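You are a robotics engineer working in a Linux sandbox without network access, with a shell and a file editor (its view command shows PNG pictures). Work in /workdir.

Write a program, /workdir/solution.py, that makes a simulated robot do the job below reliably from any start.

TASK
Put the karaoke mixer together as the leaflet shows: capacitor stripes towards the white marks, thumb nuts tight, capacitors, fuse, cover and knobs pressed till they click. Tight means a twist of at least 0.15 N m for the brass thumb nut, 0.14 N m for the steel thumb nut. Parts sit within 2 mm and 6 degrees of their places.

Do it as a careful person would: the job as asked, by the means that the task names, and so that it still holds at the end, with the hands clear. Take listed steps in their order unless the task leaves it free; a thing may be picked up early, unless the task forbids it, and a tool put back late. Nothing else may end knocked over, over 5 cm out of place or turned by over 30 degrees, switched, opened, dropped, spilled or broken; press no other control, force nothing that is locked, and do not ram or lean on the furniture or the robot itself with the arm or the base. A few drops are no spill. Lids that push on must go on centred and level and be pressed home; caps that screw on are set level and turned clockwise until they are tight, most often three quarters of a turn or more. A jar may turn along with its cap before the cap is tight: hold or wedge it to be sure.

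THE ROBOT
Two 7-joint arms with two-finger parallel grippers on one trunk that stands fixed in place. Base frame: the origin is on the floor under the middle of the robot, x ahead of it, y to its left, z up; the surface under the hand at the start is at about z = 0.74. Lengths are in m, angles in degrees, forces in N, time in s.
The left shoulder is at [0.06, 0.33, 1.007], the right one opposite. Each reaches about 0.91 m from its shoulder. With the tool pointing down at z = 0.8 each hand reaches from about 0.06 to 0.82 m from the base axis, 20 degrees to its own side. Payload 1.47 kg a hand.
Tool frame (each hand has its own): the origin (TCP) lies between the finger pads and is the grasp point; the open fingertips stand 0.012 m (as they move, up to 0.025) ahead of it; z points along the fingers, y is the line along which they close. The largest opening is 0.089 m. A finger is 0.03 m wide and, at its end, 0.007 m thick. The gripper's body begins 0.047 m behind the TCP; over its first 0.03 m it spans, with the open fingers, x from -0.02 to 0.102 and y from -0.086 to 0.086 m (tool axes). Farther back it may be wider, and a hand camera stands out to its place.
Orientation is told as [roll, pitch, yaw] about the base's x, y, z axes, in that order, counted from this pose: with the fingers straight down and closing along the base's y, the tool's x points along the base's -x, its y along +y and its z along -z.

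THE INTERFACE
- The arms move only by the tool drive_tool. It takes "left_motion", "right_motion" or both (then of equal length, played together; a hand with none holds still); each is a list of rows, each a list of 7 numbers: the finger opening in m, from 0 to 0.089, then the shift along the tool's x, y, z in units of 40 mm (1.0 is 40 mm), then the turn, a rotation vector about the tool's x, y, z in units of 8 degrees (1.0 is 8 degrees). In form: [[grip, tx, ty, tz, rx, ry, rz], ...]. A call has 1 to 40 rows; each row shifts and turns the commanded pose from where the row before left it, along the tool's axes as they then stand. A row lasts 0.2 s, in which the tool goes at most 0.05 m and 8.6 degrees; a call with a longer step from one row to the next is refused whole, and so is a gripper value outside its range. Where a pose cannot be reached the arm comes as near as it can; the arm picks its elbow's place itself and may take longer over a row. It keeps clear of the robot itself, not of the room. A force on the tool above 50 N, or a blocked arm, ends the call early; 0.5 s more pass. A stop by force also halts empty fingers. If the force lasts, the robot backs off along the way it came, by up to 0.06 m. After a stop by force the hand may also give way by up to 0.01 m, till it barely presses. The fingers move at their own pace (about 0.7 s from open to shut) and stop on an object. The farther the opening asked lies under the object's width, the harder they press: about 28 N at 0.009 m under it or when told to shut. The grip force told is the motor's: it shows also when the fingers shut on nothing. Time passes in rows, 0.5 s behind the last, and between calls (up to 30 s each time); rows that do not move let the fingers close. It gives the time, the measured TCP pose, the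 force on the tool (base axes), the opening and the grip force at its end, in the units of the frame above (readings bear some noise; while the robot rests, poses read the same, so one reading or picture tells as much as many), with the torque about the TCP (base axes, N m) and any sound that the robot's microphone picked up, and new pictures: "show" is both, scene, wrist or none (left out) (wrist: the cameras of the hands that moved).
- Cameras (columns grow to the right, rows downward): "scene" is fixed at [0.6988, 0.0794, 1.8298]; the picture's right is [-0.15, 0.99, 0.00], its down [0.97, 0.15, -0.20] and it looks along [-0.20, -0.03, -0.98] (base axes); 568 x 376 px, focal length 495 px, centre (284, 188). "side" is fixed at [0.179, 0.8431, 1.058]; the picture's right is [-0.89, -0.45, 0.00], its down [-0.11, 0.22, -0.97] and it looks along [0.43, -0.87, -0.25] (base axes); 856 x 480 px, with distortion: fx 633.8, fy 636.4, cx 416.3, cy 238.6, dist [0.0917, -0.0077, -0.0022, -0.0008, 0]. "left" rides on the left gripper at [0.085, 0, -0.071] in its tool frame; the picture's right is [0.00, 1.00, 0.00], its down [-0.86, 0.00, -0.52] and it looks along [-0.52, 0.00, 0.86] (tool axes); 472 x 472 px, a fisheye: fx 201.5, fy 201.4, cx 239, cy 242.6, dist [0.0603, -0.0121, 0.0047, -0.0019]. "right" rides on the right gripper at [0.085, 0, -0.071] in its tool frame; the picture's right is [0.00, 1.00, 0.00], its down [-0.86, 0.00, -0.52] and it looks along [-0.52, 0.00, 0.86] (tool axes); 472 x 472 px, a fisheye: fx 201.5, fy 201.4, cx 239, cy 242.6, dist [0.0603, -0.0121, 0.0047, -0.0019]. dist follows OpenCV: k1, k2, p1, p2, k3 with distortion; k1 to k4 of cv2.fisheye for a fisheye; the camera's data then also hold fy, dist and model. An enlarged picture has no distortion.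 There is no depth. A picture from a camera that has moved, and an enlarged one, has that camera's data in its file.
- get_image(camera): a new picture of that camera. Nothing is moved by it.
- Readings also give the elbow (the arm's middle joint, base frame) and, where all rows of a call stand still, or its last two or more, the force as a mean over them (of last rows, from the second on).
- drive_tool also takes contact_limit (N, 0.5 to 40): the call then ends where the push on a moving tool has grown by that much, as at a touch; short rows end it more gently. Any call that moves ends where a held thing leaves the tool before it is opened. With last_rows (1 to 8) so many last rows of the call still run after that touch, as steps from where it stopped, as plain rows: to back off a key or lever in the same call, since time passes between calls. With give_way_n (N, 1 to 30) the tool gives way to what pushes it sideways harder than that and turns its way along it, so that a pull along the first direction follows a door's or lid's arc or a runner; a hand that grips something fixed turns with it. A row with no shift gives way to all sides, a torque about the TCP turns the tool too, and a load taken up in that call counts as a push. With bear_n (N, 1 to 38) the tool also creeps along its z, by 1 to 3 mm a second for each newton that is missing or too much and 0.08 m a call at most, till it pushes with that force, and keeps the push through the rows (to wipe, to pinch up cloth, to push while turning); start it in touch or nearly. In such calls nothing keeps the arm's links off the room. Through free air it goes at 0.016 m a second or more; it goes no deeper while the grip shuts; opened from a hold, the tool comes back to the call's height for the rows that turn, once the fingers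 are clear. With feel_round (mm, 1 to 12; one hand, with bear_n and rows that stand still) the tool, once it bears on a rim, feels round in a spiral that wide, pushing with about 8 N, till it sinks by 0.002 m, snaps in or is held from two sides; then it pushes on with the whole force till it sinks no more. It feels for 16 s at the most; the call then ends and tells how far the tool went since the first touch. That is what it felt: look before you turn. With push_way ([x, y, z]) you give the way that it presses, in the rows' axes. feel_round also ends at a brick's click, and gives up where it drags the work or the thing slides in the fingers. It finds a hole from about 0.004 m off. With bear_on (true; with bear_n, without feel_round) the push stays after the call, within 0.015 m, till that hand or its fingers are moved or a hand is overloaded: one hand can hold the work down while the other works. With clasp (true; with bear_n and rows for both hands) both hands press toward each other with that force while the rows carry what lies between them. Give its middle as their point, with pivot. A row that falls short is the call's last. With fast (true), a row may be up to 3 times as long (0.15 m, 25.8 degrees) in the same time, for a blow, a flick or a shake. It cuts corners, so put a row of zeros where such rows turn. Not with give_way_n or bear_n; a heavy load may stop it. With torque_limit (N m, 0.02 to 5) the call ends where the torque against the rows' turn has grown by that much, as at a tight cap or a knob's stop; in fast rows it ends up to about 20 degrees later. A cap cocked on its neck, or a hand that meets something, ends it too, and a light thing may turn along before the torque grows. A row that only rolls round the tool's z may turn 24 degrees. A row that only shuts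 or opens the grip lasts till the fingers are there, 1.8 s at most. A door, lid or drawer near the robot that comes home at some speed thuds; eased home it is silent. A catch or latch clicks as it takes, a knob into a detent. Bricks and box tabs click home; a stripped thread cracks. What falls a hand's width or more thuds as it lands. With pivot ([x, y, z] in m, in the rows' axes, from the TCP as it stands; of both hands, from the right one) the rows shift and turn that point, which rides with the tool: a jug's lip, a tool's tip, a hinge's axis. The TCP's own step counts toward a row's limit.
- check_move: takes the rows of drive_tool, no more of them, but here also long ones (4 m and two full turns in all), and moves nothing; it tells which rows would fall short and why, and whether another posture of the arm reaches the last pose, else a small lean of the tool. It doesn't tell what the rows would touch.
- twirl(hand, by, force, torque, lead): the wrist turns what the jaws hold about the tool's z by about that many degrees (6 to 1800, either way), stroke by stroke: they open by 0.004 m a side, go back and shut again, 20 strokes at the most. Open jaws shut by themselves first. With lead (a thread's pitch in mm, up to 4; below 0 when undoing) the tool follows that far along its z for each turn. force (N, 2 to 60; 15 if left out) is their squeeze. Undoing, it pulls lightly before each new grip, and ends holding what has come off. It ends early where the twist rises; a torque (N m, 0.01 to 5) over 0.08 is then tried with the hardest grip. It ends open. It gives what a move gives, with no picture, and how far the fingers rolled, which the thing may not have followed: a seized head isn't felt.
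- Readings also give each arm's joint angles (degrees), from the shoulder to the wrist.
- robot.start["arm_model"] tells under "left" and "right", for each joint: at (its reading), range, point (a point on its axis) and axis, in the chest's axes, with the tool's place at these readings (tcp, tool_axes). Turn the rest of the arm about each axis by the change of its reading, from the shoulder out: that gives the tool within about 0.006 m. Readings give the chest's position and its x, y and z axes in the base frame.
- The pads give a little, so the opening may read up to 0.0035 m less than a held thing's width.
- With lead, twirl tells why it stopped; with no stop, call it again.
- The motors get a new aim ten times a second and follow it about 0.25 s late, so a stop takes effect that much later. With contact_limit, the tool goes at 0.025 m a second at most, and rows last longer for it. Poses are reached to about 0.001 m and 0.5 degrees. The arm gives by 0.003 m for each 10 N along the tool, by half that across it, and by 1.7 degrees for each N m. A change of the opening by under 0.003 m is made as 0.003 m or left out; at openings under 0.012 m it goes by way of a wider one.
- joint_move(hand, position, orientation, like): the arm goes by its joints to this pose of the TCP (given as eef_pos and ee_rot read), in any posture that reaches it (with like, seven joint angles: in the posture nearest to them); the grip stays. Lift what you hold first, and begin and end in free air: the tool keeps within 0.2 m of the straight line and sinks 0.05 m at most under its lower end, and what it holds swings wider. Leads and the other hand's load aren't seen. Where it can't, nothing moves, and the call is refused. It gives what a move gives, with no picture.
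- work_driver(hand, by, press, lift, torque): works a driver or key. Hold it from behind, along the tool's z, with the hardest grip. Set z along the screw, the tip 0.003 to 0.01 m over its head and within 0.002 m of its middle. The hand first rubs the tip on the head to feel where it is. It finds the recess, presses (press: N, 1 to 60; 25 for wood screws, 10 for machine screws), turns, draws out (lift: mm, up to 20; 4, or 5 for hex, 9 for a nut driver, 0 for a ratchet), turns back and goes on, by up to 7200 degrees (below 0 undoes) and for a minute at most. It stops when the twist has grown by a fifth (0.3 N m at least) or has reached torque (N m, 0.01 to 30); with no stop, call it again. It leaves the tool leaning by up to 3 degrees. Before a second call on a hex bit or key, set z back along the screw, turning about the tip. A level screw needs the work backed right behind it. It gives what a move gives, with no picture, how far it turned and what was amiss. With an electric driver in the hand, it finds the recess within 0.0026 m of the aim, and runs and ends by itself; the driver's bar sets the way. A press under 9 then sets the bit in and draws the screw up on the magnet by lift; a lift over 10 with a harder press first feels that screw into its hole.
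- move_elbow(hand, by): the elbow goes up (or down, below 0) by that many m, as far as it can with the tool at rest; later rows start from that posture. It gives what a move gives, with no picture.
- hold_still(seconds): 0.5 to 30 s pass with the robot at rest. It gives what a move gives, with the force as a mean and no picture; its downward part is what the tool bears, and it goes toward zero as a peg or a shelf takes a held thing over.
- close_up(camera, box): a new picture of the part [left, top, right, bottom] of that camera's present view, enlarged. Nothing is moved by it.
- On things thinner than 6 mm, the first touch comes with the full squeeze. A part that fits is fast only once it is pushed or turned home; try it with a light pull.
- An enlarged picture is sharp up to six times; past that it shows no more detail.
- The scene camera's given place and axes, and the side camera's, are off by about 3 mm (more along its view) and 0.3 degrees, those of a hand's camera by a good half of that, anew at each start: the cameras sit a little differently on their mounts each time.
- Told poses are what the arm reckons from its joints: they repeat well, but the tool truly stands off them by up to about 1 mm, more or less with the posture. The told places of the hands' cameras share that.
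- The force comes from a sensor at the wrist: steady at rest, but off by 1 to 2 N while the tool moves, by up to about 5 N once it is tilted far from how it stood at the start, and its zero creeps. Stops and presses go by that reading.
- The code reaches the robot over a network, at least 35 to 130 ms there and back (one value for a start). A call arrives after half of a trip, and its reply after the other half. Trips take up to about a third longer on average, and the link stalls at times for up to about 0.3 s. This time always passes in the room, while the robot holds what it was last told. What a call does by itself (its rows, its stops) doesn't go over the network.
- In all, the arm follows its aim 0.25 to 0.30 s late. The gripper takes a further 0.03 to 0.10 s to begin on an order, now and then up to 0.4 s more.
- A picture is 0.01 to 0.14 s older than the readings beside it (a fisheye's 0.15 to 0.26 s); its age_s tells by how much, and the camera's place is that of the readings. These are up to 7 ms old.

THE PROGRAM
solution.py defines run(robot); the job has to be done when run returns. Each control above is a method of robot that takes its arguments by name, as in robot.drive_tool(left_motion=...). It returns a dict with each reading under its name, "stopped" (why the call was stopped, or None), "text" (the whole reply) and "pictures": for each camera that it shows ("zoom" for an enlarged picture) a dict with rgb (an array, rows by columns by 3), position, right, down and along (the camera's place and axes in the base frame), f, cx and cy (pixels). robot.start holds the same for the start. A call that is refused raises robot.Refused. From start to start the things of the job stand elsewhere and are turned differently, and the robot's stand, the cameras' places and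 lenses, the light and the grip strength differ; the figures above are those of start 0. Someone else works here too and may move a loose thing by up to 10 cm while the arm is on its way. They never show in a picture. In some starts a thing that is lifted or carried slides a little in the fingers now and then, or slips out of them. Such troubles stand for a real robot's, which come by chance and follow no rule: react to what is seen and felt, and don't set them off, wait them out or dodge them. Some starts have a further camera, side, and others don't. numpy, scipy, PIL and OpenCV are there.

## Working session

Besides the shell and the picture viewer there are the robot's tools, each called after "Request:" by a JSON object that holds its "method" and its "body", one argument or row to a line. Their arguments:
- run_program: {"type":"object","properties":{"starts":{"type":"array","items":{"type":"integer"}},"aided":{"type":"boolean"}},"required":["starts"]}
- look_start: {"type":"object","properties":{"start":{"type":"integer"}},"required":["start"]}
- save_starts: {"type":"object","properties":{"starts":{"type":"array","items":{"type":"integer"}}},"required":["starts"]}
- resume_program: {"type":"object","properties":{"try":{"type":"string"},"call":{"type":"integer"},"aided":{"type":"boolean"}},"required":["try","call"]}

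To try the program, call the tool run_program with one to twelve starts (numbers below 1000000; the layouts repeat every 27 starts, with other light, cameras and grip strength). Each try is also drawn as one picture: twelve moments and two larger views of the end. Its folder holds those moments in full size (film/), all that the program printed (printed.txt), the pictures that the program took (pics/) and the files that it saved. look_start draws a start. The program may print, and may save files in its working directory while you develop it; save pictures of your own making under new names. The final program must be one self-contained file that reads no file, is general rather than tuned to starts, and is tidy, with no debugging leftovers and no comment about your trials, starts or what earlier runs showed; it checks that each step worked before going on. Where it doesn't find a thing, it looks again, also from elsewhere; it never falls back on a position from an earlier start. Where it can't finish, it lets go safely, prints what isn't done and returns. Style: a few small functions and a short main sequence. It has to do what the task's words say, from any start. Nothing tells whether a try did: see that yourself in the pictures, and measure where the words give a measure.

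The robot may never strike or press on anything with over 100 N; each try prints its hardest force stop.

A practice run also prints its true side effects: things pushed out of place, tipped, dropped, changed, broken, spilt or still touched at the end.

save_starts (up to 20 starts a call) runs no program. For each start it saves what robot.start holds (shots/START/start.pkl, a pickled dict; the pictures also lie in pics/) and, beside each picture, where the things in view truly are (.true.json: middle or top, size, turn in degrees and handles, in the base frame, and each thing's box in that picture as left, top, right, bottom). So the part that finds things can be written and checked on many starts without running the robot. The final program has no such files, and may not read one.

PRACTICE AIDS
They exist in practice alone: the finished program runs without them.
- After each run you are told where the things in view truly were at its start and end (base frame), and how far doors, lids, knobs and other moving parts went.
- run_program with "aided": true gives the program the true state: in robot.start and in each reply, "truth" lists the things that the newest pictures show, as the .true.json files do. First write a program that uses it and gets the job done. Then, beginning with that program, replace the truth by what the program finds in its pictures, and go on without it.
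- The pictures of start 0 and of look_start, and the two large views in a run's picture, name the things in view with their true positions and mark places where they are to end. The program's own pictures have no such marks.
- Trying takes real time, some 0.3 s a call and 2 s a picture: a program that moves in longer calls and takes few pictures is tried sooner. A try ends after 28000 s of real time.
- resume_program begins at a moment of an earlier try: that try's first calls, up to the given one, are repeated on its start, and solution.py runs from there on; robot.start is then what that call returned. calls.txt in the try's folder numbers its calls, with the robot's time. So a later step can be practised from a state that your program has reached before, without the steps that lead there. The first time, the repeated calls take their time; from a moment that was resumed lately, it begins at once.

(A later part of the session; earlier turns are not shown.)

View /workdir/pics/m.png

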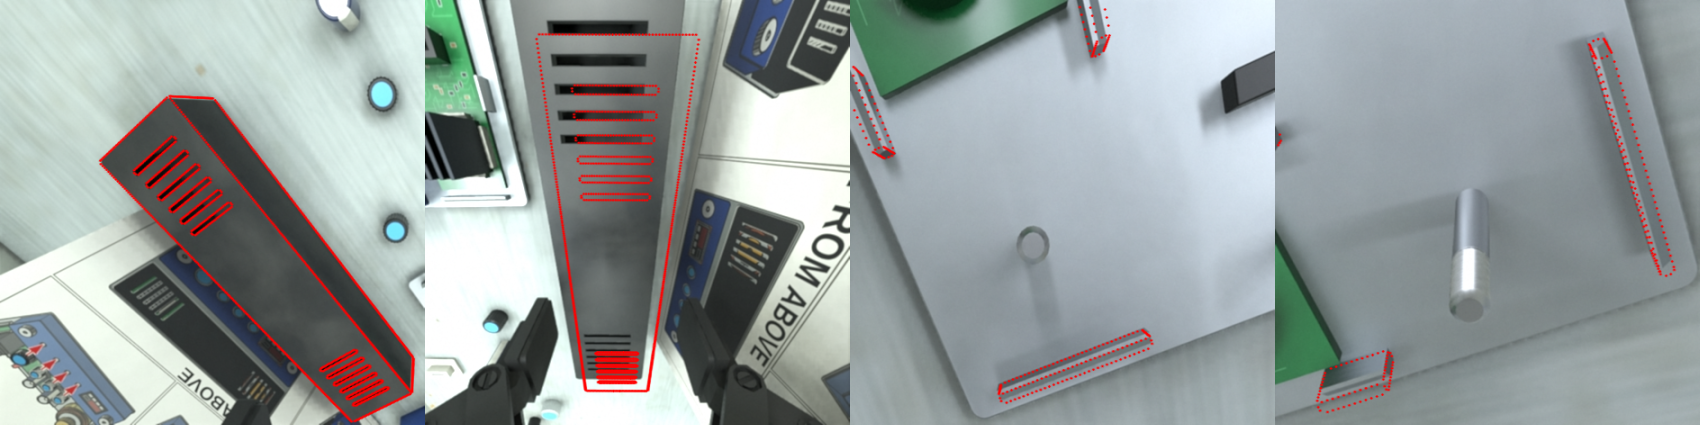

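```bash
cd /workdir && ls . src dev runs && cat src/a_head.py src/b_parts.py src/c_vision.py
```

```text
.:
dev
pics
runs
shots
solution.py
src
start0

dev:
D7.pkl
D8.pkl
__pycache__
arm0.py
ba.py
ba2.py
ba3.py
ba4.py
ba5.py
lib.py
models0.py
mont.py
ortho.py
t1.py
table.py

runs:
003_start2
004_start0
005_start0
006_start0
007_start0
008_start7
009_start0
010_start0
010_start27
011_start27

src:
a_head.py
b_parts.py
c_vision.py
"""Puts the karaoke mixer together.

Every part is described by a few blocks and drums. The hand cameras find the parts by matching
the edges and colours of these shapes, on the bench, in the fingers and on the chassis.
Lengths are in mm, angles in degrees, and poses are 4 x 4 matrices in the base frame.
"""
from collections import namedtuple
from dataclasses import dataclass

import cv2
import numpy as np
from scipy.spatial.transform import Rotation

BENCH = 740.0
UP = np.array([0.0, 0.0, 1.0])


# ---------------------------------------------------------------- poses and shapes

def shift(x=0.0, y=0.0, z=0.0):
    pose = np.eye(4)
    pose[:3, 3] = x, y, z
    return pose


def turn(x=0.0, y=0.0, z=0.0):
    pose = np.eye(4)
    pose[:3, :3] = cv2.Rodrigues(np.radians([x, y, z]))[0]
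    return pose


def turn_of(pose):
    return Rotation.from_matrix(pose[:3, :3]).as_rotvec(degrees=True)


def inverse(pose):
    return np.linalg.inv(pose)


def apply(pose, points):
    return np.asarray(points, float) @ pose[:3, :3].T + pose[:3, 3]


def nudged(pose, by):
    """The pose shifted by by[:3] and turned about its own origin by by[3:], in base axes."""
    return shift(*(pose[:3, 3] + by[:3])) @ turn(*by[3:]) @ shift(*-pose[:3, 3]) @ pose


def length(vectors):
    return np.linalg.norm(vectors, axis=-1)


def bearing(vector):
    return np.degrees(np.arctan2(vector[1], vector[0]))


Solid = namedtuple("Solid", "round middle half colour")


def block(x, y, width, depth, foot, top, colour=None):
    return Solid(False, (x, y, (foot + top) / 2), (width / 2, depth / 2, (top - foot) / 2), colour)


def drum(x, y, diameter, foot, top, colour=None):
    return block(x, y, diameter, diameter, foot, top, colour)._replace(round=True)


def rims(solid, eye, spacing):
    """Points along the edges of a solid that may show from the eye, and the edges' directions."""
    middle, half = np.array(solid.middle), np.array(solid.half)
    levels = (1, -1) if half[2] > 0.3 else (1,)
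    lines, curves = [], []
    if solid.round:
        angle = np.linspace(0, 2 * np.pi, max(12, int(6.3 * half[0] / spacing)), endpoint=False)
        cos, sin = np.cos(angle), np.sin(angle)
        curves = [(np.c_[cos, sin, 0 * cos + z], np.c_[-sin, cos, 0 * cos]) for z in levels]
        away = (eye - middle)[:2]
        if length(away) > 1.5 * half[0]:
            sides = np.radians(bearing(away)) + np.arccos(half[0] / length(away)) * np.array([-1, 1])
            lines = [((np.cos(side), np.sin(side), 0), 2) for side in sides]
    else:
        for side in (-1, 1):
            lines += [((0, side, z), 0) for z in levels] + [((side, 0, z), 1) for z in levels]
            lines += [((side, y, 0), 2) for y in (-1, 1)]
    for centre, axis in lines:
        count = int(2 * half[axis] / spacing)
        way = np.tile(np.eye(3)[axis], (count, 1))
        curves.append((centre + way * np.linspace(-1, 1, count + 2)[1:-1, None], way))
    points, ways = map(np.vstack, zip(*curves))
    return middle + points * half, ways


def entries(solids, eye, points, grow=0.0):
    """How far along each ray from the eye to a point (0 to 1) it enters each solid; inf if never."""
    start = eye - np.array([solid.middle for solid in solids])
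    half = np.maximum(np.array([solid.half for solid in solids]) + grow, 1e-3)
    ray = (points - eye)[:, None, :] + 1e-9
    low, high = (-half - start) / ray, (half - start) / ray
    enter, leave = np.minimum(low, high).max(2), np.maximum(low, high).min(2)
    square = (ray[..., :2] ** 2).sum(2)
    nearest = -(ray[..., :2] * start[:, :2]).sum(2) / square
    chord = nearest ** 2 - ((start[:, :2] ** 2).sum(1) - half[:, 0] ** 2) / square
    chord = np.where([solid.round for solid in solids], np.sign(chord) * np.sqrt(abs(chord)), np.inf)
    enter, leave = np.maximum(enter, nearest - chord), np.minimum(leave, nearest + chord)
    return np.where((enter <= leave) & (enter > 0), enter, np.inf)


def in_sight(bodies, eye, points, grow):
    """Which points no body (solids, pose) hides from the eye."""
    clear = np.ones(len(points), bool)
    for solids, pose in bodies:
        back = inverse(pose)
        enter = entries(solids, apply(back, eye), apply(back, points[clear]), grow).min(1)
        clear[clear] = enter > 0.997
    return clear


# ---------------------------------------------------------------- the kit

@dataclass(eq=False)
class Kind:
    name: str
    solids: list
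    symmetry: int                # how many turns about z look alike; 0 for all
    spans: tuple = (None, None)  # width between the fingers when they close along x, along y
    grip: tuple = (0, 0, 0)      # where the fingertips go


POTS = (-20, 8, 36, 69)
CHASSIS = Kind("chassis", [
    block(0, 0, 233.6, 127.6, 3.6, 5.8), block(30, 33, 151, 42.8, 7.8, 9.5, "green"),
    block(82, 33, 18.2, 21.3, 9.5, 9.7, "pale"), block(41, 33, 10, 22.8, 9.6, 19.7, "black"),
    drum(-81, 33, 6, 6, 45.3), drum(-81, 33, 4, 46.6, 46.7),
    *[block(x, 16, 12.2, 7, 9.5, 9.7, "pale") for x in (-26, 8)],
    *[drum(x, 33, 23.9, 9.6, 16.9) for x in (-26, 8)],
    *[block(x, -33, 6, 35.9, 6.1, 15, "black") for x in (-70, 0, 70)],
    *[drum(x, -33, 9, 6.1, 15) for x in (-101, 101)], *[drum(x, -33, 4.9, 15, 43.5) for x in (-101, 101)],
    *[block(82 + x, 33, 2.5, 26.4, 9.6, 14.6, "pale") for x in (-14.7, 14.7)],
    *[block(82, 33 + y, 20.4, 2.5, 9.6, 14.6, "pale") for y in (-18.7, 18.7)]], 1)
TRANSFORMER = Kind("transformer", [drum(0, 0, 47.8, 4.6, 19.7, "orange"), drum(0, 0, 12, 23.8, 23.9)],
                   0, (48, 48), (0, 0, 5))
DISC = Kind("clamp disc", [drum(0, 0, 35.3, 0, 2, "pale"), drum(0, 0, 17.7, 2, 7, "pale"), drum(0, 0, 7, 7, 7.1)],
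            0, (18, 18), (0, 0, 2.4))
BRASS_NUT = Kind("brass nut", [drum(0, 0, 24.4, 0, 11, "brass"), drum(0, 0, 6.6, 11, 11.1)], 0, (25, 25), (0, 0, 1.5))
STEEL_NUT = Kind("steel nut", [drum(0, 0, 19.2, 0, 11, "pale"), drum(0, 0, 5.7, 11, 11.1)], 0, (20, 20), (0, 0, 1.5))
CAPACITOR = Kind("capacitor", [drum(0, 0, 18, 0.3, 31.2, "navy"), drum(0, 0, 14, 31.9, 32, "pale")],
                 1, (18, 18), (0, 0, 14))
FUSE = Kind("fuse", [block(0, 0, 5.4, 18.8, 7, 20, "red"), *[block(0, y, 0.8, 5.2, 0, 7) for y in (-4.6, 4.6)]],
            2, (5.6, 19), (0, 0, 9))
HEAT_SINK = Kind("heat sink", [block(0, 0, 25.9, 33.9, 0.3, 3, "black"),
                               *[block(0, y, 25.8, 1.8, 3, 36, "black") for y in np.linspace(-16, 16, 7)]],
                 2, (26, 34), (0, 0, 14))
BOARD = Kind("tone board", [
    block(0, 0, 213.9, 42, 1.5, 2, "tan"), *[drum(x, 0, 6, 2, 2.1) for x in (-101, 101)],
    *[block(x, 0, 15.6, 15.7, 2.2, 13, "green") for x in POTS], *[drum(x, 0, 6, 13, 27.7) for x in POTS],
    *[block(-62, y, 31.5, 2.6, 2, 6.6, "black") for y in (-13.8, 13.8)],
    *[block(-62 + x, 0, 2.6, 17.5, 2, 6.6, "black") for x in (-23.8, 23.8)]], 1, (None, 16), (8, 0, 3))
RADIO = Kind("radio module", [
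    block(0, 0, 43.4, 23.6, 0.3, 16.7, "black"), block(-6.9, 3.6, 23.7, 9.7, 17, 17.1, "red"),
    block(13.1, 4.1, 11.5, 5.5, 17, 17.1), *[block(x, -6, 6.6, 4.7, 17, 17.1, "pale") for x in (-14.7, -4.9, 4.9, 14.7)]],
    1, (None, 24), (0, 0, 6.5))
FACE_PLATE = Kind("face plate", [
    block(0, 0, 229.6, 57.5, 0, 26.8, "blue"), block(-62, 0, 47, 27, 26.9, 27),
    *[drum(x, 0, 8.9, 26.9, 27) for x in POTS], *[drum(x, 0, 5.7, 26.9, 27) for x in (-101, 101)]],
    1, (None, 58), (0, 0, 10))
KNOB = Kind("black knob", [drum(0, 0, 17.5, 0.4, 14.5, "black"), drum(0, 0, 12, 15.9, 16, "cyan")], 0, (17, 17), (0, 0, 3))
BIG_KNOB = Kind("silver knob", [drum(0, 0, 25.3, 0.4, 14.5, "pale"), drum(0, 0, 19.9, 15.9, 16, "cyan")],
                0, (25, 25), (0, 0, 3))
COVER = Kind("cover", [block(0, 0, 229.5, 57.7, 0, 47.7, "black"),
                       *[block(side * x, 0, 2.9, 33.8, 47.9, 48) for side in (-1, 1) for x in range(60, 101, 8)]],
             2, (None, 58), (0, 0, 31))


# ---------------------------------------------------------------- seeing

def camera_pose(picture):
    pose = shift(*np.multiply(picture["position"], 1000))
    pose[:3, :3] = Rotation.from_matrix(np.c_[picture["right"], picture["down"], picture["along"]]).as_matrix()
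    return pose


class View:
    """An enlarged picture, the camera's pose and the bodies that block its sight."""

    def __init__(self, picture, correction, blockers):
        self.rgb = cv2.GaussianBlur(picture["rgb"].astype(np.float32), (0, 0), 0.8)
        self.pose = camera_pose(picture) @ correction
        self.eye = self.pose[:3, 3]
        self.focal, self.centre = picture["f"], np.array([picture["cx"], picture["cy"]])
        self.blockers = blockers

    def project(self, points):
        seen = (points - self.eye) @ self.pose[:3, :3]
        return (seen[..., :2] / np.maximum(seen[..., 2:], 1) * self.focal + self.centre).astype(np.float32)

    def sample(self, image, points):
        return cv2.remap(image, self.project(points), None, cv2.INTER_LINEAR, borderMode=cv2.BORDER_REPLICATE)

    def pixel_size(self, point):
        return max((point - self.eye) @ self.pose[:3, 2], 50) / self.focal

    def shows(self, points):
        pixels = self.project(points)
        shown = (pixels > 3).all(1) & (pixels < np.subtract(self.rgb.shape[1::-1], 4)).all(1)
        shown[shown] = in_sight(self.blockers, self.eye, points[shown], 1.0)
        return shown

    def edges(self, solids, pose, spacing):
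        """The edge points of a body that this view shows, and their directions, in the body's frame."""
        eye = apply(inverse(pose), self.eye)
        points, ways = map(np.vstack, zip(*[rims(solid, eye, spacing) for solid in solids]))
        shown = self.shows(apply(pose, points))
        shown[shown] = in_sight([(solids, np.eye(4))], eye, points[shown], -0.1)
        return points[shown], ways[shown]

    def nearest_edges(self, points, ways, reach):
        """For each edge point: the direction across it, how far off the picture's edge is, and how plain."""
        across = np.cross(points - self.eye, ways)
        across /= length(across)[:, None] + 1e-9
        pixel = self.pixel_size(points.mean(0))
        reach = max(reach, 2 * pixel)
        offsets = np.arange(-reach - pixel, reach + 1.1 * pixel, pixel / 2)
        lines = points[:, None] + offsets[:, None] * across[:, None]
        profile = np.mean([self.sample(self.rgb, lines + k * pixel * ways[:, None]) for k in (-1.5, 0, 1.5)], 0)
        slope = length(profile[:, 2:] - profile[:, :-2])
        before, here, after = slope[:, :-2], slope[:, 1:-1], slope[:, 2:]
        peaks = here * ((here > before) & (here >= after))
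        best = np.arange(len(points)), (peaks * np.exp(-(offsets[2:-2] / reach) ** 2)).argmax(1)
        between = np.clip((after - before)[best] / (abs(2 * here - before - after)[best] + 1e-6), -1, 1)
        return across, offsets[2:-2][best[1]] + between * pixel / 4, np.clip((peaks[best] - 2) / 8, 0, 1)


def fit(solids, guess, views, slack, reaches=(2, 1.5, 1, 1, 0.7, 0.7, 0.5)):
    """Draws a body onto the edges in the views; gives its pose and the share of its edges that were found."""
    spacing = np.clip(max(solids[0].half) / 20, 0.6, 1.5)
    outlines = [(view, *view.edges(solids, guess, spacing)) for view in views]
    outlines = [outline for outline in outlines if len(outline[1]) > 10]
    pose, moved, found = guess, np.zeros(6), [[0.0]]
    for reach in reaches:
        rows, wanted, found = [np.diag(1 / np.array(slack))], [-moved / slack], [[0.0]]
        for view, points, ways in outlines:
            points = apply(pose, points)
            across, gap, plain = view.nearest_edges(points, ways @ pose[:3, :3].T, reach)
            pixel = view.pixel_size(points.mean(0))
            weight = np.sqrt(plain / (1 + (gap / max(0.4 * reach, 0.6 * pixel)) ** 2)) / (0.3 + pixel)
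            rows.append(weight[:, None] * np.c_[across, np.radians(np.cross(points - pose[:3, 3], across))])
            wanted.append(weight * gap)
            found.append(plain * (abs(gap) < 0.3 + pixel))
        moved += np.linalg.lstsq(np.vstack(rows), np.concatenate(wanted), rcond=None)[0]
        pose = nudged(guess, moved)
    return pose, np.concatenate(found).mean()
```

```bash
cd /workdir && cat dev/arm0.py dev/t1.py
```

```text
DOWN = np.diag([-1.0, 1.0, -1.0, 1.0])
def lean_and_yaw(pose):
    back = -pose[:3, 2]
    axis = np.cross(UP, back)
    lean = axis / (length(axis) + 1e-12) * np.degrees(np.arctan2(length(axis), back[2]))
    return lean, bearing(-(turn(*-lean) @ pose)[:, 0])
def tool_pose(place, yaw, lean=(0, 0, 0)):
    return shift(*place) @ turn(*lean) @ turn(z=yaw) @ DOWN
def camera_pose(picture):
    pose = shift(*np.multiply(picture["position"], 1000))
    pose[:3, :3] = Rotation.from_matrix(np.c_[picture["right"], picture["down"], picture["along"]]).as_matrix()
    return pose
class Arm:
    def __init__(self, robot, name):
        self.robot, self.name = robot, name
        model = robot.start["arm_model"][name]
        self.shoulder = 1000 * np.add(robot.start["chest position"], model["point"][0])
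        self.sense = -np.sign(np.dot(model["axis"][6], model["tool_axes"][2]))
        self.read(robot.start)
        self.grip = 89.0
        self.lens = robot.start["pictures"][name]
        self.mount = inverse(self.pose) @ camera_pose(self.lens)
    def read(self, reply):
        self.pose = shift(*np.multiply(reply[self.name + "_eef_pos"], 1000))
        self.pose[:3, :3] = Rotation.from_euler("xyz", reply[self.name + "_ee_rot"], degrees=True).as_matrix()
        self.pose = self.pose @ DOWN
        self.width = 1000 * reply[self.name + "_gripper_width"]
        self.force = np.array(reply[self.name + "_force"])
        self.roll = 180 + self.sense * reply[self.name + "_joint angles"][6]
        self.reply=reply
        return reply
    def roll_at(self, pose):
        return (lean_and_yaw(pose)[1] - bearing(pose[:3, 3] - self.shoulder)) % 360
    def path(self, goals, step):
        poses = [self.pose]
        roll = self.roll + (self.roll_at(self.pose) - self.roll + 180) % 360 - 180
        for goal in goals:
            start = poses[-1]
            (lean, yaw), (end_lean, end_yaw) = lean_and_yaw(start), lean_and_yaw(goal)
            swing = (end_yaw - yaw + 180) % 360 - 180
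            roll += swing - bearing(goal[:3, 3] - self.shoulder) + bearing(start[:3, 3] - self.shoulder)
            if not -10 < roll < 370:
                swing, roll = swing + roll % 360 - roll, roll % 360
            way = goal[:3, 3] - start[:3, 3]
            count = int(max(length(way) / step, (length(end_lean - lean) + abs(swing)) / 8.3)) + 1
            poses += [tool_pose(start[:3, 3] + way * t, yaw + swing * t, lean + (end_lean - lean) * t)
                      for t in np.arange(1, count + 1) / count]
        steps = [inverse(a) @ b for a, b in zip(poses, poses[1:])]
        return [[*(s[:3, 3] / 40), *(turn_of(s) / 8)] for s in steps]
    def drive(self, rows, **options):
        rows = [[self.grip / 1000, *map(float, row)] for row in rows]
        for first in range(0, len(rows), 40):
            reply = self.read(self.robot.drive_tool(**{self.name + "_motion": rows[first:first + 40]}, **options))
            if reply["stopped"]:
                break
        return reply
    def move(self, *goals, step=40, rest=0, **options):
        return self.drive(self.path(goals, step) + [[0] * 6] * rest, **options)
    def picture(self, points):
        seen = apply(inverse(self.pose @ self.mount), points)
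        flat = np.clip(seen[:, :2] / np.maximum(seen[:, 2:], 1), -1.2, 1.2)
        middle, half = (flat.max(0) + flat.min(0)) / 2, max(np.ptp(flat, axis=0).max() / 2, 0.15)
        corners = np.array([[middle - half, middle + half]])
        lens = self.lens
        matrix = np.array([[lens["f"], 0, lens["cx"]], [0, lens["fy"], lens["cy"]], [0, 0, 1]])
        box = np.clip(cv2.fisheye.distortPoints(corners, matrix, np.array(lens["dist"]))[0], 0, lens["rgb"].shape[1::-1])
        return self.robot.close_up(camera=self.name, box=[int(round(v)) for v in box.ravel()])
CUBE=np.array([(x,y,z) for x in(-1,1) for y in(-1,1) for z in(-1,1)],float)
STAR=np.r_[np.eye(3),-np.eye(3)]
import pickle,time
for f in('src/a_head','src/b_parts','src/c_vision','dev/arm0'): exec(open(f'/workdir/{f}.py').read())
np.set_printoptions(precision=2,suppress=True,linewidth=170)
tip=lambda w:np.interp(w,[0,20,30,50,70,88.8],[24.8,25.6,25.2,23,18.8,12.4])
def fingers(w):
    t=tip(w);return [b for s in(-1,1) for b in (block(0,s*(w/2+1.1),29,2.2,t-39,t-1.7),block(0,s*(w/2+4.75),29.4,5.1,t-38.5,t-0.9),block(0,s*(w/2+9.6),29,4.6,t-38.5,t-17.5))]
def hand(w): return fingers(w)+[block(0,s*(w/2+32),37,62,-60,tip(w)-34) for s in(-1,1)]+[block(0,0,40,110,-150,-47)]
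def look(a,P,extra=()):
    r=a.picture(P);a.truth=r.get('truth');return View(r['pictures']['zoom'],a.corr,[(hand(a.width),a.pose),*extra])
def calib(a):
    a.corr=np.eye(4);vs=[look(a,apply(a.pose,STAR*24+[0,s*a.width/2,5])) for s in(-1,1)]
    for v in vs:v.blockers=[]
    T,q=fit(fingers(a.width),a.pose,vs,[3,3,3,.2,.2,.2],(5,4,3,2,1.5,1,1,.7,.7,.5))
    cam=vs[0].pose;a.corr=inverse(cam)@a.pose@inverse(T)@cam;print(a.name,'calib',a.corr[:3,3],turn_of(a.corr),round(q,2))
def corners(S): return np.vstack([np.array(s.middle)+CUBE*s.half for s in S])
def say(tag,a):
    r=a.reply;ls=[l for l in r['text'].split('\n') if not l.startswith(('time','left','right','chest'))]
    print('  ',tag,'t',r['time_s'],a.pose[:3,3],'w',a.width.__round__(1),'F',a.force,'M',r[a.name+'_moment'],r[a.name+'_finger_force'],'|'.join(ls)[:330])
def settle(a,g):
    for i in range(5):
        a.move(g,rest=1);e=a.pose[:3,3]-g[:3,3]
        if length(e[:2])<0.3:break
    print('   settle',i,e,turn_of(a.pose@inverse(g)))
def flat(T): return shift(*T[:3,3])@turn(z=bearing(T[:,0]))
def offset(S,d): return [s._replace(middle=tuple(np.add(s.middle,d))) for s in S]
def pick(a,K,T,yaw,axis=1):
    w=K.spans[axis];a.grip=min(89,w+14)
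    G=tool_pose(np.add(K.grip,[0,0,tip(w)]),yaw)
    a.move(shift(z=60-K.grip[2])@T@G,rest=2)
    v=look(a,apply(T,corners(K.solids)*1.15))
    c=[t for t in a.robot.get_image(camera='scene')['truth'] if t['name'].split()[-1]==K.name.split()[-1] and(K.name[0] in 'rfthc' or t['name'][:2]==K.name[:2])]
    if c:
        t=min(c,key=lambda t:length(np.array(t['centre'][:2])*1e3-T[:2,3]));xy=np.array(t['centre'][:2])*1e3
        if length(xy-T[:2,3])>5: print('MOVED',K.name,xy);return pick(a,K,Pz(*xy,t['yaw'] if K.symmetry else 0),yaw,axis)
    T,q=fit(K.solids,T,[v],[3,3,.1,.01,.01,2 if K.symmetry and K is not CAPACITOR else .01],(3,2,1.5,1,1,.7,.5))
    print(K.name,'at',T[:3,3],round(q,2))
    a.move(T@G,contact_limit=8);settle(a,T@G)
    a.grip=max(0,w-10);a.drive([[0]*6]);say('closed',a);H=inverse(a.pose)@T
    a.move(shift(z=60)@a.pose);return H
def align(a,K,H,W,seat,hover,yaw=0):
    a.move(shift(z=60-seat[2])@W['C']@shift(*seat)@turn(z=yaw)@inverse(H),W['C']@shift(*seat[:2],hover+3)@turn(z=yaw)@inverse(H),rest=2)
    P=a.pose@H;v=look(a,np.vstack([apply(P,corners(K.solids)),apply(W['C'],seat+STAR*20)]));v2=look(a,apply(W['C'],corners(CHASSIS.solids[:1])*.8))
    P2,q=fit(K.solids,P,[v],[2,2,.1 if len(K.solids)<8 else 1,.2,.2,2 if K.symmetry and K is not CAPACITOR else .01]);H=inverse(a.pose)@P2
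    print('   held',P2[:3,3]-P[:3,3],turn_of(P2@inverse(P)),round(q,2),'H',H[:3,3])
    for u in(v,v2):u.blockers.append((K.solids,P2))
    C,q=fit(W['S'],W['C'],[v,v2],[3,3,1,.3,.3,2],(3,2,1.5,1,1,.7,.5));print('   chassis',C[:3,3],turn_of(C@inverse(flat(C))),round(bearing(C[:,0]),2),round(q,2))
    Sd=flat(C@shift(*seat));W['C']=Sd@shift(*-np.array(seat))
    g=Sd@turn(z=yaw)@inverse(H);settle(a,shift(z=hover-seat[2])@g);return g
def rel(tag,a,g): say(tag+' %s'%(a.pose[:3,3]-g[:3,3]),a)
def insert(a,g,force):
    a.move(shift(z=-2)@g,contact_limit=5);rel('down',a,g)
    a.drive([[0]*6]*8,bear_n=force);rel('bear',a,g)
def leave(a,K,W,seat,extra=8):
    a.grip=a.width+extra;a.drive([[0]*6]);a.move(shift(z=840-a.pose[2,3])@a.pose,rest=2)
    P=W['C']@shift(*seat);v=look(a,apply(P,corners(K.solids)*1.1+0));v2=look(a,apply(W['C'],corners(CHASSIS.solids[:1])*.8))
    C,q=fit(W['S']+offset(K.solids,seat),W['C'],[v,v2],[3,3,1,.3,.3,2]);P=C@shift(*seat);v.blockers.append((W['S'],C))
    P2,q=fit(K.solids,P,[v],[1,1,1,1,1,1]);print('   placed',(inverse(P)@P2)[:3,3],turn_of(inverse(P)@P2),round(q,2))
    W['S']=W['S']+offset(K.solids,seat)
Pz=lambda x,y,a:shift(x,y,740)@turn(z=a)

import sys
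sys.stdout=open('log.txt','w',buffering=1)
```

```bash
cd /workdir && cat dev/ba.py dev/ortho.py dev/mont.py dev/table.py
```

```text
import sys,pickle,json; sys.path.insert(0,'/workdir/dev')
exec(open('/workdir/src/a_head.py').read())
from ortho import load
from scipy.optimize import least_squares
np.set_printoptions(precision=2,suppress=True,linewidth=160)
class V:
    def __init__(s,c):
        s.c=c;s.rgb=c['rgb'].astype(np.float32);s.eye=np.array(c['position'])*1e3;s.axes=np.array([c['right'],c['down'],c['along']]);s.f=c['f'];s.cc=np.array([c['cx'],c['cy']])
        s.soft=cv2.GaussianBlur(s.rgb,(0,0),0.8);s.eye0=s.eye.copy();s.axes0=s.axes.copy()
    def set(s,d):
        s.eye=s.eye0+d[:3]@s.axes0;s.axes=turn(*d[3:])[:3,:3].T@s.axes0
    def project(s,P):
        q=(P-s.eye)@s.axes.T;return q[...,:2]/np.maximum(q[...,2:],1)*s.f+s.cc
def measure(v,P,W,reach):
    uv=v.project(P);t=v.project(P+0.1*W)-uv;t/=length(t)[:,None]+1e-9;n=np.c_[-t[:,1],t[:,0]]
    R=max(2.5,reach*v.f/np.median(length(P-v.eye)));s=np.arange(-np.ceil(R)-1,np.ceil(R)+1.1,0.5)
    pr=0
    for k in(-1.5,0,1.5):
        q=(uv[:,None]+k*t[:,None]+s[:,None]*n[:,None]).astype(np.float32)
        pr=pr+cv2.remap(v.soft,q,None,cv2.INTER_LINEAR,borderMode=cv2.BORDER_REPLICATE)/3
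    g=length(pr[:,2:]-pr[:,:-2]);s=s[1:-1]
    pk=(g[:,1:-1]>=g[:,2:])&(g[:,1:-1]>g[:,:-2])
    sc=pk*g[:,1:-1]*np.exp(-(s[1:-1]/R)**2);i=sc.argmax(1)+1;j=np.arange(len(P))
    a,b,c=g[j,i-1],g[j,i],g[j,i+1]
    d=s[i]+0.25*np.clip((a-c)/(a-2*b+c-1e-6),-1,1)
    return uv+n*d[:,None],n,np.clip((b-2)/10,0,1)*(sc.max(1)>0)
def samples(S,T,v,sp=1.0,block_=()):
    e=apply(inverse(T),v.eye);out=[rims(s,e,sp) for s in S]
    idx=np.concatenate([[i]*len(o[0]) for i,o in enumerate(out)]).astype(int)
    Pl=np.vstack([o[0] for o in out]);W=np.vstack([o[1] for o in out])@T[:3,:3].T;P=apply(T,Pl)
    uv=v.project(P);ok=(uv>3).all(1)&(uv<468).all(1)
    ok[ok]=in_sight([(S,T)],v.eye,P[ok],-0.1)&in_sight(block_,v.eye,P[ok],1)
    return Pl[ok],P[ok],W[ok],idx[ok]
def draw(S,T,v):
    im=np.ascontiguousarray(v.rgb[...,::-1].astype(np.uint8))
    for u in v.project(samples(S,T,v,1.2)[1]): cv2.circle(im,tuple((u*16).astype(int)),12,(0,0,255),-1,cv2.LINE_AA,4)
    return im
def field(v,sig):
    im=cv2.GaussianBlur(v.rgb,(0,0),max(sig*0.7,0.7));gx=cv2.Sobel(im,-1,1,0)/8;gy=cv2.Sobel(im,-1,0,1)/8
    J=cv2.GaussianBlur(np.dstack([(gx*gx-gy*gy).sum(2),2*(gx*gy).sum(2),(gx*gx+gy*gy).sum(2)]),(0,0),max(sig*0.5,0.5))
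    m=np.sqrt(J[...,2:]);return J[...,:2]/(m*(m+12/(1+sig*.5))+1e-6)
def preshift(S,T,v,rad=5):
    _,P,W,_=samples(S,T,v)
    if len(P)<5: return np.zeros(3)
    uv=v.project(P);t=v.project(P+0.1*W)-uv;t/=length(t)[:,None];o=-np.c_[t[:,0]**2-t[:,1]**2,2*t[:,0]*t[:,1]]
    k=v.f/np.median((P-v.eye)@v.axes[2]);F=field(v,0.3*k);g=np.arange(-rad,rad+.1,0.33);G=np.array([(a,b) for a in g for b in g])
    sc=(cv2.remap(F,(uv[None]+G[:,None]*k).astype(np.float32),None,cv2.INTER_LINEAR)*o).sum((1,2))
    return -np.r_[G[sc.argmax()],0]
def ba(S,groups,he0=np.zeros(6),hes=(2,.25),ds=0.7,each=(.15,.03),first=(1.5,1.2,1.2),rad=5,ps=(5,5,.5,.05,.05,5)):
    """groups: list of [T,views]; shared hand-eye"""
    A0=np.array([[*s.middle[:2],2*s.half[0],2*s.half[1],s.middle[2]-s.half[2],s.middle[2]+s.half[2]] for s in S]);rd=np.array([s.round for s in S]);flat=A0[:,5]-A0[:,4]<0.3
    VS=[(g,v) for g,(T,vs) in enumerate(groups) for v in vs];ng=len(groups);nv=len(VS)
    x=np.zeros(6+6*ng+6*nv+A0.size)
    def un(x):
        A=A0+x[-A0.size:].reshape(A0.shape);A[rd,3]=A[rd,2];A[flat,4]=A[flat,5]-0.1
        Ts=[nudged(groups[g][0],x[6+6*g:12+6*g]) for g in range(ng)]
        for k,(g,v) in enumerate(VS): v.set(he0+x[:6]+x[6+6*ng+6*k:12+6*ng+6*k])
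        return A,Ts,np.c_[A[:,:2],A[:,4:].mean(1)],np.c_[A[:,2:4],A[:,5]-A[:,4]]/2
    un(x)
    for k,(g,v) in enumerate(VS): x[6+6*ng+6*k:9+6*ng+6*k]=preshift(S,groups[g][0],v,rad)
    for reach,d in [(r,1e-3) for r in first]+[(1.5,ds),(1.2,ds),(1,ds),(1,ds),(0.7,ds),(0.7,ds),(0.5,ds),(0.5,ds)]:
        A,Ts,mid,half=un(x);S2=[s._replace(middle=tuple(m),half=tuple(h)) for s,m,h in zip(S,mid,half)];obs=[]
        for g,v in VS:
            Pl,P,W,idx=samples(S2,Ts[g],v)
            if len(P)<5: continue
            q,n,w=measure(v,P,W,reach);k=length(P-v.eye)/v.f;e=((q-v.project(P))*n).sum(1)*k
            w=w/(1+(e/(reach*0.4))**2)
            obs.append((g,v,(Pl-mid[idx])/half[idx],idx,q,n*(k*np.sqrt(w)/0.4)[:,None]))
        sig=np.r_[[hes[0]]*3,[hes[1]]*3,list(ps)*ng,([each[0]]*3+[each[1]]*3)*nv,[d]*A0.size]
        def res(x):
            A,Ts,mid,half=un(x)
            return np.concatenate([((v.project(apply(Ts[g],mid[i]+U*half[i]))-q)*n).sum(1) for g,v,U,i,q,n in obs]+[x/sig])
        r0=res(x);J=np.array([(res(x+1e-3*e)-r0)/1e-3 for e in np.eye(len(x))]).T
        x=x-np.linalg.solve(J.T@J,J.T@r0)
    A,Ts,mid,half=un(x);sd=np.sqrt(np.diag(np.linalg.inv(J.T@J)))[-A0.size:].reshape(A0.shape)
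    print('view sd',x[6+6*ng:6+6*ng+6*nv].reshape(-1,6).std(0)[:3],'he',he0+x[:6],'pose',[(T[:3,3],turn_of(T)) for T in Ts][:2])
    for a,s,r in zip(A,sd,rd): print(' ','drum' if r else 'block',' '.join(f"{u:.1f}{'?' if w>0.3*ds else ''}" for k,(u,w) in enumerate(zip(a,s)) if not(r and k==3)))
    return [s._replace(middle=tuple(m),half=tuple(h)) for s,m,h in zip(S,mid,half)],Ts,he0+x[:6]
def mont(ims,cols,sc=1,out='/workdir/pics/m.png'):
    ims=[cv2.resize(i,None,fx=sc,fy=sc,interpolation=cv2.INTER_AREA) for i in ims]
    while len(ims)%cols: ims.append(ims[0]*0)
    cv2.imwrite(out,np.vstack([np.hstack(ims[i:i+cols]) for i in range(0,len(ims),cols)]))
exec(open('/workdir/dev/models0.py').read())
if __name__=='__main__':
    D=pickle.load(open('/workdir/dev/D7.pkl','rb'));ims=[]
    vs=lambda t:[V(d['cam']) for d in D if d['tag']==t]
    v=vs('chassis');S,T,he=ba(M['chassis'],[[shift(537,3,740)@turn(z=-89),v]]);ims+=[draw(S,T[0],v[i]) for i in(3,7,10)]
    v=vs('plate');S,T,_=ba(M['plate'],[[shift(660,120,740)@turn(z=-90),v]],he,(.3,.05));ims+=[draw(S,T[0],v[3])]
    v=vs('board');S,T,_=ba(M['board'],[[shift(584,315,740)@turn(z=-2),v]],he,(.3,.05));ims+=[draw(S,T[0],v[i]) for i in (2,3)]
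    v=vs('cover');S,T,_=ba(M['cover'],[[shift(668,-161,740)@turn(z=-90),v]],ds=2);ims+=[draw(S,T[0],v[i]) for i in (3,4)]
    mont(ims,4,0.9)
import sys,pickle,json; sys.path.insert(0,'/workdir/dev')
from lib import *
def load(f):
    c=json.load(open(f[:-4]+'.json'));c={k:(np.array(v) if isinstance(v,list) else v) for k,v in c.items()};c['rgb']=cv2.imread(f)[...,::-1].copy();return c
def ortho(c,o,yaw,z,ext,s=4,grid=10):
    xs=np.arange(ext[0],ext[1],1/s);ys=np.arange(ext[3],ext[2],-1/s)
    X,Y=np.meshgrid(xs,ys);a=np.radians(yaw)
    P=np.stack([o[0]+(X*np.cos(a)-Y*np.sin(a))/1e3,o[1]+(X*np.sin(a)+Y*np.cos(a))/1e3,X*0+0.74+z/1e3],-1)
    uv=project(c,P.reshape(-1,3)).reshape(*X.shape,2).astype(np.float32)
    im=cv2.remap(np.ascontiguousarray(c['rgb'][...,::-1]),uv[...,0],uv[...,1],cv2.INTER_LINEAR)
    for x in range(-200,201,grid):
        for y in range(-200,201,grid):
            cv2.circle(im,(int((x-ext[0])*s),int((ext[3]-y)*s)),1,(0,0,255),-1)
        if x%20==0:
            cv2.putText(im,str(x),(int((x-ext[0])*s)-8,10),0,0.35,(255,0,255));cv2.putText(im,str(x),(0,int((ext[3]-x)*s)+3),0,0.35,(255,0,255))
    return im
import sys,cv2,numpy as np,glob
# mont.py out cols scale files...
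out,cols,sc=sys.argv[1],int(sys.argv[2]),float(sys.argv[3])
fs=sys.argv[4:]
ims=[cv2.imread(f) for f in fs]
h=max(i.shape[0] for i in ims);w=max(i.shape[1] for i in ims)
T=[]
for f,i in zip(fs,ims):
    c=np.zeros((h,w,3),np.uint8);c[:i.shape[0],:i.shape[1]]=i
    c=cv2.resize(c,None,fx=sc,fy=sc,interpolation=cv2.INTER_AREA if sc<1 else cv2.INTER_CUBIC)
    cv2.putText(c,f.split('/')[-1][:-4],(2,12),0,0.4,(0,255,255),1)
    T.append(c)
while len(T)%cols:T.append(T[0]*0)
cv2.imwrite(out,np.vstack([np.hstack(T[i:i+cols]) for i in range(0,len(T),cols)]))
import json,pickle,glob
import numpy as np
for s in range(27):
    T={}
    seen=[]
    for f in glob.glob(f'shots/{s}/pics/*.true.json'):
        for t in json.load(open(f))['things']:
            k=(t['name'],tuple(t['centre']))
            if k not in T: T[k]=t
    st=pickle.load(open(f'shots/{s}/start.pkl','rb'))
    short=lambda n:''.join(w[0] for w in n.split())+n.split()[-1][1:3]
    print(s,len(T),list(st['pictures']),st['chest position'],' '.join(f"{short(t['name'])}({t['centre'][0]:.2f},{t['centre'][1]:.2f},{t['yaw']:.0f})" for t in sorted(T.values(),key=lambda t:t['name'])), set(t['foot_top_z'][0] for t in T.values()))
```

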